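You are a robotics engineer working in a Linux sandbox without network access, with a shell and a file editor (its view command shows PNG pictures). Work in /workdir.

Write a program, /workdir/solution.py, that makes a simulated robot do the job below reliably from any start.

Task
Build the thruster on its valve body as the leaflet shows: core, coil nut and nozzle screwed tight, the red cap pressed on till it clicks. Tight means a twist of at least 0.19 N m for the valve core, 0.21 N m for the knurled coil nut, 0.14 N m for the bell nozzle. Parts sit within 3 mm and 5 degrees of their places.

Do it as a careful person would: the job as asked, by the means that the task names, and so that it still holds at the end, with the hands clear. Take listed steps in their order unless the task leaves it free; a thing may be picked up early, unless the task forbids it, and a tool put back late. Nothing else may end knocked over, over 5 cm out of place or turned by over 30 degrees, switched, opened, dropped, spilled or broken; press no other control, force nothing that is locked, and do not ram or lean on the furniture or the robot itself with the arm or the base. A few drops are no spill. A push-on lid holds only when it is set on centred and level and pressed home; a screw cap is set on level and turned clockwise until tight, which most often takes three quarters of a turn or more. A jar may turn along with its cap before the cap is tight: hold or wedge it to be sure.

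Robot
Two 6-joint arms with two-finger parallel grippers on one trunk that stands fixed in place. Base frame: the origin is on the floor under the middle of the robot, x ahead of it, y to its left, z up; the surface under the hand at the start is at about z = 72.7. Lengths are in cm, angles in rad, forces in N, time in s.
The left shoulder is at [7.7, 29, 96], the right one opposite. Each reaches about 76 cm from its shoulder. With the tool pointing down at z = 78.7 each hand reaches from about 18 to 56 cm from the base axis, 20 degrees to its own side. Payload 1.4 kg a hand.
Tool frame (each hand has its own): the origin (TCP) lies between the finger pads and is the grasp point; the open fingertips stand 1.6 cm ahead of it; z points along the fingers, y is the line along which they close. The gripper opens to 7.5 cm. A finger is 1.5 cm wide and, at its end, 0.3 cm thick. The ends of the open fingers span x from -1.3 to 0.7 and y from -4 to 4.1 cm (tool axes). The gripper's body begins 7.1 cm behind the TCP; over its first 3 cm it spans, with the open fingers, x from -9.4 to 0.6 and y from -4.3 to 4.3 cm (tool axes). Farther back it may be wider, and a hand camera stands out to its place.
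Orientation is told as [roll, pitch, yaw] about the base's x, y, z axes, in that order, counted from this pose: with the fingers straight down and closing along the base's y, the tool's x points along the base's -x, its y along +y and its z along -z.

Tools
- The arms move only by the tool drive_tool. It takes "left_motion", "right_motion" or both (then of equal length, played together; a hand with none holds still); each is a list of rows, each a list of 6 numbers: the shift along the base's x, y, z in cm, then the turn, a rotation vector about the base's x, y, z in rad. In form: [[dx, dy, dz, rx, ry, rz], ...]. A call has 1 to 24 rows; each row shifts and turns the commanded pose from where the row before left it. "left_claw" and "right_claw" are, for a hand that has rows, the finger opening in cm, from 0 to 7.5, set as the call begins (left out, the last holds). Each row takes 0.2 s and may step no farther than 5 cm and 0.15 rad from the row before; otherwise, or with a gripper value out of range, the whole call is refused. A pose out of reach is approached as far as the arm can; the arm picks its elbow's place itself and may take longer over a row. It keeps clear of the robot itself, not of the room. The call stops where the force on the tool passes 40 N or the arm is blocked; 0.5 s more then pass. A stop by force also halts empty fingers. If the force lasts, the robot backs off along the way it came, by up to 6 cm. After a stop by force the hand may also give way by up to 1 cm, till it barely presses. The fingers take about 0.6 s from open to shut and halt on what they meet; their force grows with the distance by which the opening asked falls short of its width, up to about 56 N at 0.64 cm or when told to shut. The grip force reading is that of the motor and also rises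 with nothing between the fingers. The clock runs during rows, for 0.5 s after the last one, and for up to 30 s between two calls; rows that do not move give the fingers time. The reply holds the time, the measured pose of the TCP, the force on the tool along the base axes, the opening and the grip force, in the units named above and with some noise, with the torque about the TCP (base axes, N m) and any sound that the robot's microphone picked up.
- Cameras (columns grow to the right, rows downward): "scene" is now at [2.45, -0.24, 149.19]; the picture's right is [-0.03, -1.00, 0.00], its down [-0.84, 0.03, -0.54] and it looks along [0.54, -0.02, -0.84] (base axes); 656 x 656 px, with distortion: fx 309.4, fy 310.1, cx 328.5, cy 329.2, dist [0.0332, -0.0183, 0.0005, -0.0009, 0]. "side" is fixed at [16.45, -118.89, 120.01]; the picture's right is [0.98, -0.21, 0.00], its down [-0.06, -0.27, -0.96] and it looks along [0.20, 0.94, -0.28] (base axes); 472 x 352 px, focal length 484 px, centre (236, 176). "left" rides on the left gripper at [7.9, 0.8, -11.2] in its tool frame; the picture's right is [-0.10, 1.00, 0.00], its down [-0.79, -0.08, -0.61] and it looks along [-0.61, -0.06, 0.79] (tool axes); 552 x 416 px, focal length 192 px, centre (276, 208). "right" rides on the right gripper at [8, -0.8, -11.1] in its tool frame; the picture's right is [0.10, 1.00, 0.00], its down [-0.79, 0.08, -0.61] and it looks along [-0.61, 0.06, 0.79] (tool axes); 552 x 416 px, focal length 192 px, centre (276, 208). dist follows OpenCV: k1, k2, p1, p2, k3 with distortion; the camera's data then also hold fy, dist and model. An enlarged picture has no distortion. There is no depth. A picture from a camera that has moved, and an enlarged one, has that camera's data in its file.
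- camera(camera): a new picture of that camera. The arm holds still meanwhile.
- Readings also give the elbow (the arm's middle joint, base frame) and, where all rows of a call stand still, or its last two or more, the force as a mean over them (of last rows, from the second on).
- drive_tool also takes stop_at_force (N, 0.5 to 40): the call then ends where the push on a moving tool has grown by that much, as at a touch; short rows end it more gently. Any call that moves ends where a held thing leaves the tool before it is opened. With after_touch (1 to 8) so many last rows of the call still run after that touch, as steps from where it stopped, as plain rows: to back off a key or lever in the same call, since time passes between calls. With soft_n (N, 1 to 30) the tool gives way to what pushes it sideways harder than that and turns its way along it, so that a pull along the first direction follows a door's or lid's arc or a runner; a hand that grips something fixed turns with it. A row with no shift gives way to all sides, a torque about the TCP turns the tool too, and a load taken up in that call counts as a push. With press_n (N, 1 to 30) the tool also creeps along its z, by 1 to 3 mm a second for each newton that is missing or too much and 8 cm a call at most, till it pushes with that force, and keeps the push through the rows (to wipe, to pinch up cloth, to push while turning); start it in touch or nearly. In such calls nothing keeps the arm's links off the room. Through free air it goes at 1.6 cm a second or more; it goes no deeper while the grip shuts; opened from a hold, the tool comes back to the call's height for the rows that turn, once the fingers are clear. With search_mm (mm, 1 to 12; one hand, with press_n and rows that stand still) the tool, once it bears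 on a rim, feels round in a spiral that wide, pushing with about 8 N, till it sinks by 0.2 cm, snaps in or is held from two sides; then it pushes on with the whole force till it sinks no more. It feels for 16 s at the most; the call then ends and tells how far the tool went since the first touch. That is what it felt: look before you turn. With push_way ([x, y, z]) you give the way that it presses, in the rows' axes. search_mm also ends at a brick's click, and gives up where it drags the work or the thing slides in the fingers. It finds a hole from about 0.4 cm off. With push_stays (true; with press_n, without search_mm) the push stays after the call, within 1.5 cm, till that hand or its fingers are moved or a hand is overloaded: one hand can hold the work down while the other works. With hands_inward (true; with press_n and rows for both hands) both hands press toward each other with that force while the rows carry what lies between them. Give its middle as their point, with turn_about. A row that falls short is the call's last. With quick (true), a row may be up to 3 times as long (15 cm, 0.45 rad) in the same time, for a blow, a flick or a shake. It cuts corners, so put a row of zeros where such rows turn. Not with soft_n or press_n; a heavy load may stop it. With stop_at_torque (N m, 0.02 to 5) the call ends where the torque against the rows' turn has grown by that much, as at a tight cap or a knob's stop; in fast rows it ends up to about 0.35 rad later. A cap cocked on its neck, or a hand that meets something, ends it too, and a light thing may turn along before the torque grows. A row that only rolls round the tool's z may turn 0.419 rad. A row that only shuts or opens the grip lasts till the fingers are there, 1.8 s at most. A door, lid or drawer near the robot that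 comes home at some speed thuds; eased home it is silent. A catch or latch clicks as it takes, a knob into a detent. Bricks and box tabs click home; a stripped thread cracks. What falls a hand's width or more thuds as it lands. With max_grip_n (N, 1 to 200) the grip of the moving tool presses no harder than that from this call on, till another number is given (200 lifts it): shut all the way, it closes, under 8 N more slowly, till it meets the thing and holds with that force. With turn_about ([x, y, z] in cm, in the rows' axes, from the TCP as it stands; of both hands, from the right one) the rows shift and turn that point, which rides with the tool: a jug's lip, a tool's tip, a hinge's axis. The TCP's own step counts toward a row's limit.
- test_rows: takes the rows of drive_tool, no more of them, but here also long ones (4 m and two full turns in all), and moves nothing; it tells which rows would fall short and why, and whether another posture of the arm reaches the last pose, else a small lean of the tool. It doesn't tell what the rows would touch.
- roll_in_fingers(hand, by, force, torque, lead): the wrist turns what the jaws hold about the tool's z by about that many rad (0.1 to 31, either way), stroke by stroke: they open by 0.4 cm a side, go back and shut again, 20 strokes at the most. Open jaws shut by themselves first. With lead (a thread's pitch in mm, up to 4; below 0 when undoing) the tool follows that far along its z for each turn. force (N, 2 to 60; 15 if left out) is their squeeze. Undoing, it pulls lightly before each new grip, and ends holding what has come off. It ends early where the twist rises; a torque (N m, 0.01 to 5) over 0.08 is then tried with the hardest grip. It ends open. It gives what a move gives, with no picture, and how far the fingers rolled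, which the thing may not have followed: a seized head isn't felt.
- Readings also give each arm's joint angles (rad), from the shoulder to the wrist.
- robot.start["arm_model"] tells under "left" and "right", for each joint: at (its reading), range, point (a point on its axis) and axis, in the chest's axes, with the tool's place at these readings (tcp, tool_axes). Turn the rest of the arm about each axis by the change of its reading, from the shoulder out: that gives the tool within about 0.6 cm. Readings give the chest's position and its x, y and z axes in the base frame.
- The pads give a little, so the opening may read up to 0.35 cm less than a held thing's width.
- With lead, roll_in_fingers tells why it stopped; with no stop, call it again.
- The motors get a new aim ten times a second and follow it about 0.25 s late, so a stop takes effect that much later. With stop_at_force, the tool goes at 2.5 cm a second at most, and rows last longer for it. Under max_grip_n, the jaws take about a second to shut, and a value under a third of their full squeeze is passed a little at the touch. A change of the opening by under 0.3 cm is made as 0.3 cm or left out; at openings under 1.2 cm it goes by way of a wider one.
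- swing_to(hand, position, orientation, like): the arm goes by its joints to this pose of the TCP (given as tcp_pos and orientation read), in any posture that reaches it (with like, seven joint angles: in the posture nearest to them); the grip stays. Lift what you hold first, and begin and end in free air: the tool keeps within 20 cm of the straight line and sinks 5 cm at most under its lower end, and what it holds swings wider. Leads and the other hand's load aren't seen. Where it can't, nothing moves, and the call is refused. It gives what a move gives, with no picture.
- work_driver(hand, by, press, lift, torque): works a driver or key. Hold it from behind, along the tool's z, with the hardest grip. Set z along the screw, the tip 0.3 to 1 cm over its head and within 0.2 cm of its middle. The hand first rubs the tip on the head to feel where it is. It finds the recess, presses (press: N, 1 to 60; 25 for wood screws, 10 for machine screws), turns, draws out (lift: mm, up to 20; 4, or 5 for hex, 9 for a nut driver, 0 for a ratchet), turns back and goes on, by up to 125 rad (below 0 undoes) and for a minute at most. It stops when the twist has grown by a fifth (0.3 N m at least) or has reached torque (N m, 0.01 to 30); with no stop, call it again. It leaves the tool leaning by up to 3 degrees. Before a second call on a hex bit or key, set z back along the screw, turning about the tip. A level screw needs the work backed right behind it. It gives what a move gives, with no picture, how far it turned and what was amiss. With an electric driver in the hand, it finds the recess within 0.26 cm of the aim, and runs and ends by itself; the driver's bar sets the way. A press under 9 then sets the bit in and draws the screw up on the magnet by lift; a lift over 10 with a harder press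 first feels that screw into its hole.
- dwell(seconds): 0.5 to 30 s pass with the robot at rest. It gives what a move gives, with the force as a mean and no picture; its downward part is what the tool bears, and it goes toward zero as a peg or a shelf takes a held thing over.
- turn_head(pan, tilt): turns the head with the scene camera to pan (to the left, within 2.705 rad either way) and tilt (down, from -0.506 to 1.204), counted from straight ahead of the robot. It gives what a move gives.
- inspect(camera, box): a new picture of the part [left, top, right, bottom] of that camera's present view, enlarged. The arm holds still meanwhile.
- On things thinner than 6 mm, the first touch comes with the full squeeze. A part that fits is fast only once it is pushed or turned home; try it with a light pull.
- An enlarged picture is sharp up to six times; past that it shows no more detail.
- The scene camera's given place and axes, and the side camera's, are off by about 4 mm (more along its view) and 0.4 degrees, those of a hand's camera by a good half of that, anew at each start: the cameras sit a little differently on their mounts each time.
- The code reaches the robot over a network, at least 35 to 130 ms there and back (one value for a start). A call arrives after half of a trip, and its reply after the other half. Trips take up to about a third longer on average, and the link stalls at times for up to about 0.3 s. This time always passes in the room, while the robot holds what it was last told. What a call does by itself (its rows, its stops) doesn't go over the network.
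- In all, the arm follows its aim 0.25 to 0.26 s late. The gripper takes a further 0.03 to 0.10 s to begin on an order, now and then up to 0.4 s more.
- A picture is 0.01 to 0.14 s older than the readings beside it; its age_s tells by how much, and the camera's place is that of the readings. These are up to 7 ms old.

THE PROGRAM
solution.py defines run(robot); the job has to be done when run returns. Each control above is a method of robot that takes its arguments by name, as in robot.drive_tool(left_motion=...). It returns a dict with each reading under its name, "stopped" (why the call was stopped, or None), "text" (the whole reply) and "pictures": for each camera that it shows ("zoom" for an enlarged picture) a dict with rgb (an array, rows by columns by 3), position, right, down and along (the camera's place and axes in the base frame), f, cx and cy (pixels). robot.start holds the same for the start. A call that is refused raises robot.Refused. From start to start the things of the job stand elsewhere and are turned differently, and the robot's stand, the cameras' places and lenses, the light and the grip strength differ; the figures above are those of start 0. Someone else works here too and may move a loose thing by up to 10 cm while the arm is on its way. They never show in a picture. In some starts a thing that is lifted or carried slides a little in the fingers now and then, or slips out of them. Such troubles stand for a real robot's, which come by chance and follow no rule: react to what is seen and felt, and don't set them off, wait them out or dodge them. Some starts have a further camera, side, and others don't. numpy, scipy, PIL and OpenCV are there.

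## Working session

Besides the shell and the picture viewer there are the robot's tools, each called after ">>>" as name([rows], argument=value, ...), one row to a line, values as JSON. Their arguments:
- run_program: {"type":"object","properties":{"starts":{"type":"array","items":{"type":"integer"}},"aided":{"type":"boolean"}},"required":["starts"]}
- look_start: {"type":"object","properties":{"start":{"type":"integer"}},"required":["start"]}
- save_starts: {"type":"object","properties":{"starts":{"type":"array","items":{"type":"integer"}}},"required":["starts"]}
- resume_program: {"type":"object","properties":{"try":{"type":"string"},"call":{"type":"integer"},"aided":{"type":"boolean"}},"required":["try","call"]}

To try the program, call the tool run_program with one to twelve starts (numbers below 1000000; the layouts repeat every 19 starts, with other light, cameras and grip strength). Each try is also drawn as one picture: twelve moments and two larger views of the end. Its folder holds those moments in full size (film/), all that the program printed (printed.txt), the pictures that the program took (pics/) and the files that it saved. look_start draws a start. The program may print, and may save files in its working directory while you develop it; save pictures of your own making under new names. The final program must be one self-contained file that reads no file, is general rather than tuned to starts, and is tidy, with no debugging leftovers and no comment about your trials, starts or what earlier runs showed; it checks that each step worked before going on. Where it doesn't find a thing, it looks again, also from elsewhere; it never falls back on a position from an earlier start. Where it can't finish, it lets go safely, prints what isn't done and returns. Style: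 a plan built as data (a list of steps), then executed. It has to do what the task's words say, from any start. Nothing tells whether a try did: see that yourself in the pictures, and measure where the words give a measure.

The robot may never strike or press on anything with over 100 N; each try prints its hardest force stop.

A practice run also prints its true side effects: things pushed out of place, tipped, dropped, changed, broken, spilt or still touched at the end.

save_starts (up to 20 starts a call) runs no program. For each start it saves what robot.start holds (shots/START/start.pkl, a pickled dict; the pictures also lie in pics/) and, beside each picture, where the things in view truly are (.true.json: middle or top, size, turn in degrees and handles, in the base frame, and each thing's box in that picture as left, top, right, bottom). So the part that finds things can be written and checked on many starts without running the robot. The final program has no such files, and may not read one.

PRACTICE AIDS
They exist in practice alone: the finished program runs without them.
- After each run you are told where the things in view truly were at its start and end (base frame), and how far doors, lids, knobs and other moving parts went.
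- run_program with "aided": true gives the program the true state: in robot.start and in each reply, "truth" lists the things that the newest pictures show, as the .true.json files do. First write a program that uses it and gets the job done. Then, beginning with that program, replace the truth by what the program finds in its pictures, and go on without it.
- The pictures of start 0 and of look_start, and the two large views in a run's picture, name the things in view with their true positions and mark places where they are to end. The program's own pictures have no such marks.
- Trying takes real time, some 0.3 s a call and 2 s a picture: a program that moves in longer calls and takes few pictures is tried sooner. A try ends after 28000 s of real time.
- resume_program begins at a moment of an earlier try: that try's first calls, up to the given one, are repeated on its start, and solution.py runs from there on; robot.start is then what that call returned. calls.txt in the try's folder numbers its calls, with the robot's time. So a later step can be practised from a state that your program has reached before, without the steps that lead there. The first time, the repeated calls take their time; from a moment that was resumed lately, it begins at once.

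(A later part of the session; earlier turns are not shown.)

```bash
cd /workdir; wc -l src/p*; cat mk.sh; grep -n "note(\|# dev\|DEV" src/p* | wc -l
```

```text
  143 src/p1_geometry.py
  311 src/p2_vision.py
  241 src/p3_arm.py
  262 src/p4_bench.py
  230 src/p5_planner.py
  606 src/p6_work.py
   36 src/p7_plan.py
 1829 total
#!/bin/sh
cd /workdir; cat src/p* > lib.py; cat lib.py devtools.py $1 > solution.py; python -c "import ast;ast.parse(open('solution.py').read())"
29
```

```bash
cd /workdir; cat src/p1_geometry.py src/p2_vision.py
```

```text
"""Builds the cold gas thruster on its valve body, step by step as the leaflet shows.

Lengths are in cm, angles in rad. A pose is a 4 x 4 matrix. A part's own frame has its
origin in the middle of its foot and z along its axis, pointing up once it is mounted.
"""
import itertools
from contextlib import suppress
from dataclasses import dataclass, replace
from functools import partial
from typing import Callable

import cv2
import numpy as np
from scipy.linalg import block_diag
from scipy.optimize import least_squares
from scipy.spatial.transform import Rotation

DEG = np.pi / 180
X, Y, Z = np.eye(3)


class Trouble(Exception):
    """A step did not work out."""


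# ------------------------------------------------------------------ geometry

def rot(vector):
    return cv2.Rodrigues(np.asarray(vector, float))[0]


def rotvec(matrix):
    return Rotation.from_matrix(matrix).as_rotvec()


def unit(vector):
    return vector / np.linalg.norm(vector, axis=-1, keepdims=True)


def pose(axes=np.eye(3), place=(0, 0, 0)):
    result = np.eye(4)
    result[:3, :3], result[:3, 3] = axes, place
    return result


def poses_at(axes, places):
    """Like pose, for arrays of axes and places."""
    result = np.tile(np.eye(4), axes.shape[:-2] + (1, 1))
    result[..., :3, :3], result[..., :3, 3] = axes, places
    return result


def inverse(a):
    return pose(a[:3, :3].T, -a[:3, :3].T @ a[:3, 3])


def apply(a, points):
    return np.asarray(points, float) @ a[:3, :3].T + a[:3, 3]


def shifted(a, by):
    return pose(a[:3, :3], a[:3, 3] + by)


def raised(a, height):
    """A pose shifted along its own z."""
    return a @ pose(place=height * Z)


def turned(a, vector, about):
    turn = rot(vector)
    return pose(turn @ a[:3, :3], about + turn @ (a[:3, 3] - about))


def between(a, b, share):
    turn = rotvec(b[:3, :3] @ a[:3, :3].T)
    return pose(rot(share * turn) @ a[:3, :3], a[:3, 3] + share * (b[:3, 3] - a[:3, 3]))


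def turn_onto(a, b):
    """The shortest rotation vector that takes direction a to direction b."""
    axis = np.cross(a, b)
    size = np.linalg.norm(axis)
    return axis / max(size, 1e-12) * np.arctan2(size, a @ b)


def heading(vector):
    return np.arctan2(vector[1], vector[0])


# ------------------------------------------------------------------ kinematics

FINGERS_DOWN = np.diag([-1.0, 1.0, -1.0])
SHOULDER_OUT, UPPER_ARM, FOREARM, FOREARM_KINK, WRIST_LINK = 2.0, 26.4, 25.224, 0.2402, 7.4
WRIST_TO_TCP = np.array([4.4, 0.0, 16.63])
JOINT_LOW = np.array([-2.5, -1.536, 0.6, -1.536, -1.536, -2.059])
JOINT_HIGH = np.array([2.5, 2.059, 3.054, 1.536, 1.536, 2.059])


def attitude(azimuth, lean):
    """Tool axes with the fingers closing level and leaning from straight down to an azimuth."""
    return rot(azimuth * Z) @ rot(-lean * Y) @ FINGERS_DOWN


def forward(joints):
    """The tool's pose, counted from the arm's first axis at the shoulder's height."""
    swing, shoulder, elbow, pitch, sway, roll = joints
    fore, hand = shoulder + elbow - FOREARM_KINK, shoulder + elbow + pitch - np.pi
    out = SHOULDER_OUT + UPPER_ARM * np.sin(shoulder) + FOREARM * np.sin(fore) - WRIST_LINK * np.sin(hand)
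    up = UPPER_ARM * np.cos(shoulder) + FOREARM * np.cos(fore) - WRIST_LINK * np.cos(hand)
    axes = rot(swing * Z) @ rot(hand * Y) @ rot(sway * X) @ rot(roll * Z) @ FINGERS_DOWN
    return pose(axes, np.array([out * np.cos(swing), out * np.sin(swing), up]) + axes @ WRIST_TO_TCP)


def backward(poses):
    """Joint angles for one pose or an array of poses; too far away, the elbow is straight."""
    axes = poses[..., :3, :3]
    wrist = poses[..., :3, 3] - axes @ WRIST_TO_TCP
    swing = np.arctan2(wrist[..., 1], wrist[..., 0])
    cos, sin = np.cos(swing)[..., None], np.sin(swing)[..., None]
    m = axes @ FINGERS_DOWN
    radial, sideways = cos * m[..., 0, :] + sin * m[..., 1, :], cos * m[..., 1, :] - sin * m[..., 0, :]
    hand = np.arctan2(radial[..., 2], m[..., 2, 2])
    sway = -np.arcsin(np.clip(sideways[..., 2], -1, 1))
    roll = np.arctan2(sideways[..., 0], sideways[..., 1])
    out = np.hypot(wrist[..., 0], wrist[..., 1]) + WRIST_LINK * np.sin(hand) - SHOULDER_OUT
    up = wrist[..., 2] + WRIST_LINK * np.cos(hand)
    bend = np.arccos(np.clip((out ** 2 + up ** 2 - UPPER_ARM ** 2 - FOREARM ** 2) / (2 * UPPER_ARM * FOREARM), -1, 1))
    shoulder = np.arctan2(out, up) - np.arctan2(FOREARM * np.sin(bend), UPPER_ARM + FOREARM * np.cos(bend))
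    elbow = bend + FOREARM_KINK
    return np.stack([swing, shoulder, elbow, hand + np.pi - shoulder - elbow, sway, roll], -1)


def twist(a, b):
    """Shift and turn that take pose a to pose b."""
    return np.r_[b[:3, 3] - a[:3, 3], rotvec(b[:3, :3] @ a[:3, :3].T)]


def jacobian(joints):
    here = forward(joints)
    return np.array([twist(here, forward(joints + step)) for step in 1e-4 * np.eye(6)]).T / 1e-4


# ------------------------------------------------------------------ shapes

SIGHT_STEPS = np.r_[np.arange(0.06, 1.0, 0.08), np.arange(1.0, 4.0, 0.15), np.arange(4.0, 14.0, 0.35)]


def sight_lines(points, eye):
    return points[:, None] + SIGHT_STEPS[:, None] * unit(eye - points)[:, None]


class Shape:
    """A thing as a camera sees it: turned solids and blocks, and the rings and lines on them.

    A turned solid is (x, y, outside, inside), each side a list of (radius, z) from the foot up.
    A ring is (x, y, radius, z), a line two points, a block its lowest and its highest corner.
    """

    def __init__(self, solids=(), rings=(), blocks=(), lines=()):
        self.solids = [(x, y, np.array(outside, float), np.array(inside, float).reshape(-1, 2))
                       for x, y, outside, inside in solids]
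        self.rings = np.array(rings, float).reshape(-1, 4)
        self.blocks = np.array(blocks, float).reshape(-1, 2, 3)
        self.lines = np.array(lines, float).reshape(-1, 2, 3)
        self.flanks = [(x, y, *a, *b) for x, y, outside, _ in self.solids
                       for a, b in zip(outside, outside[1:]) if b[1] - a[1] > 0.55]

    def carrying(self, other, height):
        solids = [(x, y, outside + (0, height), inside + (0, height)) for x, y, outside, inside in other.solids]
        return Shape(self.solids + solids, np.vstack([self.rings, other.rings + (0, 0, 0, height)]),
                     self.blocks, self.lines)

    def contains(self, points, slack=0.03):
        hit = np.zeros(points.shape[:-1], bool)
        for x, y, outside, inside in self.solids:
            near = (points[..., 2] > outside[0, 1] + slack) & (points[..., 2] < outside[-1, 1] - slack)
            chosen = points[near]
            radius, z = np.hypot(chosen[:, 0] - x, chosen[:, 1] - y), chosen[:, 2]
            solid = radius < np.interp(z, outside[:, 1], outside[:, 0]) - slack
            if len(inside):
                solid &= radius > np.interp(z, inside[:, 1], inside[:, 0], -1, -1) + slack
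            hit[near] |= solid
        for low, high in self.blocks:
            hit |= ((points > low + slack) & (points < high - slack)).all(-1)
        return hit

    def hull(self):
        """Points round each ring."""
        angle = np.linspace(0, 2 * np.pi, 12, endpoint=False)
        return np.vstack([np.c_[x + radius * np.cos(angle), y + radius * np.sin(angle), np.full(12, z)]
                          for x, y, radius, z in self.rings])

    def edges(self, eye):
        """Points on the edges that can be seen from the eye, and the edges' directions there."""
        points, directions, lines = [], [], list(self.lines)
        for x, y, radius, z in self.rings:
            count = int(10 + 14 * radius)
            angle = heading(eye - (x, y, 0)) + (np.arange(count) + 0.5) * 2 * np.pi / count
            cos, sin = np.cos(angle), np.sin(angle)
            points.append(np.c_[x + radius * cos, y + radius * sin, np.full(count, z)])
            directions.append(np.c_[-sin, cos, np.zeros(count)])
        for x, y, r1, z1, r2, z2 in self.flanks:
            grazing = (r1 + (r2 - r1) / (z2 - z1) * (eye[2] - z1)) / np.hypot(eye[0] - x, eye[1] - y)
            for side in (-1, 1) if abs(grazing) < 0.95 else ():
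                angle = heading(eye - (x, y, 0)) + side * np.arccos(grazing)
                lines.append(np.array([(x + r * np.cos(angle), y + r * np.sin(angle), z)
                                       for r, z in ((r1, z1), (r2, z2))]))
        for a, b in lines:
            count = int(min(3 + 3 * np.linalg.norm(b - a), 14))
            points.append(a + (np.arange(1, count + 1) / (count + 1))[:, None] * (b - a))
            directions.append(np.tile(unit(b - a), (count, 1)))
        points, directions = np.vstack(points), np.vstack(directions)
        seen = ~self.contains(sight_lines(points, eye)).any(1)
        return points[seen], directions[seen]


def turned_shape(outside, inside, rings):
    return Shape([(0, 0, outside, inside)], [(0, 0, radius, z) for radius, z in rings])


def valve_body():
    def rim(x, y, z):
        corners = [(-x, -y, z), (x, -y, z), (x, y, z), (-x, y, z)]
        return list(zip(corners, corners[1:] + corners[:1]))

    boss = (0, 0, [(1.41, 3.2), (1.41, 4.45), (1.345, 4.55)], [(1.05, 3.3), (1.05, 4.47), (1.11, 4.55)])
    return Shape(solids=[boss] + [(x, y, [(0.39, 0.9), (0.39, 1.4)], []) for x, y in SCREWS],
                 rings=[(0, 0, 1.345, 4.55), (0, 0, 1.11, 4.55)]
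                 + [(x, y, radius, 1.4) for x, y in SCREWS for radius in (0.195, 0.385)],
                 blocks=[((-4.42, -5.92, 0), (4.42, 5.92, 0.96)), ((-2.14, -2.14, 0), (2.14, 2.14, 3.26))],
                 lines=rim(4.42, 5.92, 0.96) + rim(2.14, 2.14, 3.26)
                 + [((x, y, 1.0), (x, y, 3.2)) for x, y in itertools.product((-2.14, 2.14), repeat=2)])


def finger_outline(gap):
    pad = [(0.45, 0, 1.57), (-0.53, 0, 1.57), (-0.78, 0, 1.34), (-1.75, 0, 0.25), (-2.84, 0, -1.46)]
    back = [(0.55, 0.08, 1.5), (0.55, 0.18, 1.58), (0.55, 0.28, 1.51), (0.55, 0.49, 0.29), (0.55, 0.76, -1.22)]
    chains = [(np.array(chain) + gap / 2 * Y) * (1, side, 1) for chain in (pad, back) for side in (-1, 1)]
    return Shape(lines=[line for chain in chains for line in zip(chain, chain[1:])])


SCREWS = list(itertools.product((-3.6, 3.6), (-5.1, 5.1)))
BODY, PLATE_TOP, BOSS_TOP = valve_body(), 0.96, 4.55
LEAFLET_CORNERS = np.array([(0, -21, 0.2), (0, 21, 0.2), (15.2, 21, 26.4), (15.2, -21, 26.4)])
LEAFLET = Shape(lines=[(a + (b - a) * share, a + (b - a) * (share + 0.5)) for share in (0, 0.5)
                       for a, b in zip(LEAFLET_CORNERS, np.roll(LEAFLET_CORNERS, 1, 0))])
FILTER_SHAPE = turned_shape(
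    outside=[(0.88, 0), (1.0, 0.12), (1.0, 2.48), (0.88, 2.6)],
    inside=[],
    rings=[(0.88, 0), (1.0, 0.12), (1.0, 2.48), (0.88, 2.6)])
CORE_SHAPE = turned_shape(
    outside=[(2.0, 0), (2.1, 0.1), (2.14, 0.35), (2.14, 2.47), (2.1, 2.48), (2.1, 3.2), (2.0, 3.3), (0.8, 3.301),
             (0.8, 6.2), (0.58, 6.35), (0.58, 7.83), (0.38, 7.98), (0.38, 9.0), (0.3, 9.1)],
    inside=[(1.6, 0), (1.47, 0.15), (1.47, 2.6)],
    rings=[(2.0, 0), (1.47, 0.15), (2.14, 0.35), (2.14, 2.47), (2.1, 2.7), (2.1, 3.2), (0.8, 6.2), (0.58, 7.83),
           (0.3, 9.1)])
COIL_SHAPE = turned_shape(
    outside=[(1.95, 0), (2.0, 0.05), (2.0, 2.75), (1.95, 2.8)],
    inside=[(0.99, 0), (0.85, 0.15), (0.85, 2.65), (0.99, 2.8)],
    rings=[(2.0, 0.05), (0.99, 0), (1.95, 2.8), (0.99, 2.8), (0.85, 2.65)])
SHIELD_SHAPE = turned_shape(
    outside=[(2.4, 0), (2.4, 1.85), (2.36, 1.9)],
    inside=[(2.14, 0), (2.14, 1.5), (0.86, 1.501), (0.86, 1.9)],
    rings=[(2.4, 0), (2.14, 0), (2.4, 1.53), (2.4, 1.63), (2.36, 1.9), (0.88, 1.9)])
NUT_SHAPE = turned_shape(
    outside=[(0.94, 0), (0.97, 0.05), (0.97, 0.295), (1.45, 0.296), (1.55, 0.395), (1.55, 1.225), (1.455, 1.38)],
    inside=[(0.73, 0), (0.635, 0.1), (0.635, 1.33), (0.685, 1.38)],
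    rings=[(0.94, 0), (0.73, 0), (0.97, 0.295), (1.49, 0.315), (1.455, 1.38), (0.685, 1.38), (0.635, 1.33)])
NOZZLE_SHAPE = turned_shape(
    outside=[(1.15, 0), (1.23, 0.08), (1.23, 1.36), (0.53, 1.93), (1.35, 3.5), (1.86, 4.6), (1.9, 4.61), (1.9, 5.42),
             (1.82, 5.5)],
    inside=[(0.3, 2.2), (1.68, 5.5)],
    rings=[(1.23, 0.08), (0.45, 0), (1.23, 1.36), (1.9, 4.6), (1.9, 5.42), (1.68, 5.5)])
CAP_SHAPE = turned_shape(
    outside=[(2.22, 0), (2.265, 0.05), (2.265, 1.48), (2.15, 1.6)],
    inside=[(2.08, 0), (1.92, 0.16), (1.92, 1.16)],
    rings=[(2.265, 0.05), (2.08, 0), (1.92, 0.16), (1.92, 1.16), (2.265, 0.97), (2.265, 1.48), (2.15, 1.6)])


# ------------------------------------------------------------------ pictures

EDGE_BINS = 8


@dataclass
class Match:
    """Where a shape stands, and how much of its outline the picture bears out."""
    pose: np.ndarray
    quality: float


@dataclass
class Leeway:
    """How far a shape may be off a guess: within a plane and across it, tilted against it and turned in it."""
    normal: np.ndarray
    sideways: float
    across: float
    tilt: float
    turn: float

    def firmness(self):
        along = np.outer(self.normal, self.normal)
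        flat = np.eye(3) - along
        return block_diag(flat / self.sideways ** 2 + along / self.across ** 2,
                          flat / self.tilt ** 2 + along / self.turn ** 2)


class Picture:
    def __init__(self, shot, where=None):
        self.rgb, self.focal = np.asarray(shot["rgb"], np.uint8), shot["f"]
        self.centre = np.array([shot["cx"], shot["cy"]], float)
        self.size = np.array(self.rgb.shape[1::-1])
        axes = np.array([shot["right"], shot["down"], shot["along"]]).T
        self.pose = pose(Rotation.from_matrix(axes).as_matrix(), shot["position"]) if where is None else where
        self.soft = cv2.GaussianBlur(self.rgb.astype(np.float32), (0, 0), 0.8)
        self.grain = 1.5 + 1.5 * np.median(np.linalg.norm(np.diff(self.soft[::4], axis=1), axis=2))
        self.edge_maps = {}

    def pixels(self, points):
        return points[..., :2] / np.maximum(points[..., 2:], 0.1) * self.focal + self.centre

    def rays(self, pixels):
        return np.concatenate([(pixels - self.centre) / self.focal, np.ones_like(pixels[..., :1])], -1)

    def outline(self, shape, where, cover=None):
        """A shape's visible edge points in the camera's frame, their pixels and their normals."""
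        points, directions = shape.edges(inverse(where)[:3, 3])
        points, directions = apply(where, points), directions @ where[:3, :3].T
        pixels = self.pixels(points)
        along = unit(self.pixels(points + 1e-3 * directions) - pixels + 1e-12)
        keep = ((pixels > 2) & (pixels < self.size - 2)).all(1)
        if cover:
            keep &= ~cover(sight_lines(points, np.zeros(3))).any(1)
        return points[keep], pixels[keep], along[keep, ::-1] * (-1, 1)

    def nearest_edges(self, pixels, normals, spread):
        """For each pixel: the way along its normal to the likeliest edge, and how clear that is."""
        steps = np.arange(-int(2.5 * spread + 2), int(2.5 * spread + 2) + 0.1, 0.5)
        strips = []
        for aside in (-1.5, 0.0, 1.5):
            at = pixels[:, None] + steps[:, None] * normals[:, None] + aside * (normals[:, ::-1] * (1, -1))[:, None]
            at = (at - 0.5).astype(np.float32)
            strips.append(cv2.remap(self.soft, at[..., 0], at[..., 1], cv2.INTER_LINEAR, None, cv2.BORDER_REPLICATE))
        mean = sum(strips) / 3
        across = np.linalg.norm(mean[:, 2:] - mean[:, :-2], axis=2)
        along = np.linalg.norm(strips[2] - strips[0], axis=2)[:, 2:-2] / 3
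        before, peak, after = across[:, :-2], across[:, 1:-1], across[:, 2:]
        crest = (peak > before) & (peak >= after)
        offset = steps[2:-2] + crest * 0.25 * (before - after) / np.minimum(before - 2 * peak + after, -1e-6)
        clear = crest * peak ** 2 / (peak ** 2 + 4 * along ** 2 + self.grain ** 2)
        best = np.arange(len(pixels)), (clear * peak ** 0.3 * np.exp(-0.5 * (offset / spread) ** 2)).argmax(1)
        return offset[best], clear[best]

    def edge_map(self, shrink):
        """How clearly an edge of each direction runs near each pixel of the shrunk picture."""
        if shrink not in self.edge_maps:
            small = cv2.resize(self.soft, None, fx=1 / shrink, fy=1 / shrink, interpolation=cv2.INTER_AREA)
            du, dv = (cv2.Sobel(small, cv2.CV_32F, *order) / 8 for order in ((1, 0), (0, 1)))
            uu, uv, vv = (du * du).sum(2), (du * dv).sum(2), (dv * dv).sum(2)
            energy = uu + vv
            clear = energy / (energy + 2 * self.grain ** 2 + 0.5 * cv2.blur(energy, (7, 7)))
            maps = []
            for angle in np.arange(EDGE_BINS) * np.pi / EDGE_BINS:
                cos, sin = float(np.cos(angle)), float(np.sin(angle))
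                share = (cos * cos * uu + 2 * cos * sin * uv + sin * sin * vv) / (energy + 1e-6)
                maps.append(cv2.GaussianBlur(cv2.dilate(clear * share ** 4, np.ones((3, 3))), (0, 0), 0.7))
            self.edge_maps[shrink] = np.pad(maps, ((0, 0), (0, 200 // shrink), (0, 200 // shrink)))
        return self.edge_maps[shrink]

    def slide(self, shape, where, leeway, cover=None):
        """Slides the outline within the leeway's plane to where it meets the most edges."""
        points, pixels, normals = self.outline(shape, where, cover)
        if len(points) < 20:
            return Match(where, 0.0)
        shrink = int(np.clip(pixels.std(0).max() / 14, 1, 4))
        maps = self.edge_map(shrink)
        count = int(leeway.sideways * self.focal / points[:, 2].mean() / shrink / 1.3) + 1
        steps = np.linspace(-leeway.sideways, leeway.sideways, 2 * count + 1)
        shifts = np.dstack(np.meshgrid(steps, steps)).reshape(-1, 2) @ np.linalg.svd(leeway.normal[None])[2][1:]
        moves = np.round((self.pixels(points.mean(0) + shifts) - self.pixels(points.mean(0))) / shrink).astype(int)
        bins = np.round(np.arctan2(normals[:, 1], normals[:, 0]) * EDGE_BINS / np.pi).astype(int) % EDGE_BINS
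        cells = np.ravel_multi_index((bins, *(pixels[:, ::-1] / shrink).astype(int).T), maps.shape, "clip")
        score = maps.take(cells + (moves @ (1, maps.shape[2]))[:, None], mode="clip").mean(1)
        return Match(shifted(where, shifts[score.argmax()]), float(score.max()))

    def fit(self, shape, where, leeway, cover=None, spreads=(4, 3, 3, 2, 1.5, 1, 1, 1)):
        """Draws the outline onto the picture's edges, in all six ways that the leeway allows."""
        start, firmness = where, leeway.firmness()
        for spread in spreads:
            points, pixels, normals = self.outline(shape, where, cover)
            if len(points) < 20:
                return Match(where, 0.0)
            offset, clear = self.nearest_edges(pixels, normals, spread)
            middle = points.mean(0)
            slope = np.c_[normals, -(normals * (pixels - self.centre)).sum(1) / self.focal] * self.focal / points[:, 2:]
            slopes = np.c_[slope, np.cross(points - middle, slope)]
            home = np.r_[apply(start @ inverse(where), middle) - middle, rotvec(start[:3, :3] @ where[:3, :3].T)]
            step = np.zeros(6)
            for _ in range(4):
                weight = clear / (1 + ((slopes @ step - offset) / (0.6 * spread)) ** 2) / (1.5 * spread) ** 2
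                step = np.linalg.solve(slopes.T @ (weight[:, None] * slopes) + firmness,
                                       slopes.T @ (weight * offset) + firmness @ home)
            where = shifted(turned(where, step[3:], middle), step[:3])
        return Match(where, float(np.mean(clear * np.exp(-0.5 * (slopes @ step - offset) ** 2))))

    def locate(self, shape, guesses, leeway, cover=None, tries=3):
        """The best match near any of the guesses. Poses, leeway and cover are in the base frame."""
        back = inverse(self.pose)
        leeway = replace(leeway, normal=back[:3, :3] @ leeway.normal)
        hides = cover and (lambda points: cover(apply(self.pose, points)))
        slid = sorted((self.slide(shape, back @ guess, leeway, hides) for guess in guesses), key=lambda m: -m.quality)
        best = max((self.fit(shape, match.pose, leeway, hides) for match in slid[:tries]), key=lambda m: m.quality)
        return Match(self.pose @ best.pose, best.quality)

    def refine(self, shape, match, leeway, cover=None):
        """Tries the match nearer and farther too: only its size tells how far away a thing is."""
        sight = unit(match.pose[:3, 3] - self.pose[:3, 3])
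        guesses = [shifted(match.pose, depth * sight) for depth in (-0.6, -0.3, 0, 0.3, 0.6)]
        return self.locate(shape, guesses, replace(leeway, normal=sight, sideways=0.12, across=0.4), cover, len(guesses))

    def region(self, points):
        """The pixels within the hull of points in the base frame."""
        mask = np.zeros(self.rgb.shape[:2], np.uint8)
        corners = np.clip(self.pixels(apply(inverse(self.pose), points)), -3000, 3000).astype(np.int32)
        return cv2.fillConvexPoly(mask, cv2.convexHull(corners), 1).astype(bool)

    def at_height(self, pixels, height):
        rays = self.rays(np.asarray(pixels, float)) @ self.pose[:3, :3].T
        return self.pose[:3, 3] + rays * (height - self.pose[2, 3]) / rays[..., 2:]


class Camera:
    """Takes enlarged pictures of chosen places."""

    def __init__(self, robot, name):
        self.robot, self.name, self.whole = robot, name, Picture(robot.start["pictures"][name])

    def turn(self, pan, tilt):
        self.robot.turn_head(pan=pan, tilt=tilt)
        self.whole = Picture(self.robot.camera(camera=self.name)["pictures"][self.name])

    def picture(self, points, rim, where=None):
        """A picture of the points and of rim cm round them. A camera that moves is told where it is."""
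        view = self.whole
        seen = apply(inverse(view.pose if where is None else where), points).reshape(-1, 3)
        depth = np.maximum(seen[:, 2:], 3.0)
        low, high = ((seen[:, :2] - rim) / depth).min(0), ((seen[:, :2] + rim) / depth).max(0)
        size = view.size * np.clip(((high - low) * view.focal / view.size).max(), 1 / 6, 1)
        corner = np.clip((low + high) / 2 * view.focal + view.centre - size / 2, 0, view.size - size)
        reply = self.robot.inspect(camera=self.name, box=np.round(np.r_[corner, corner + size]).astype(int).tolist())
        return Picture(reply["pictures"]["zoom"], where)
```

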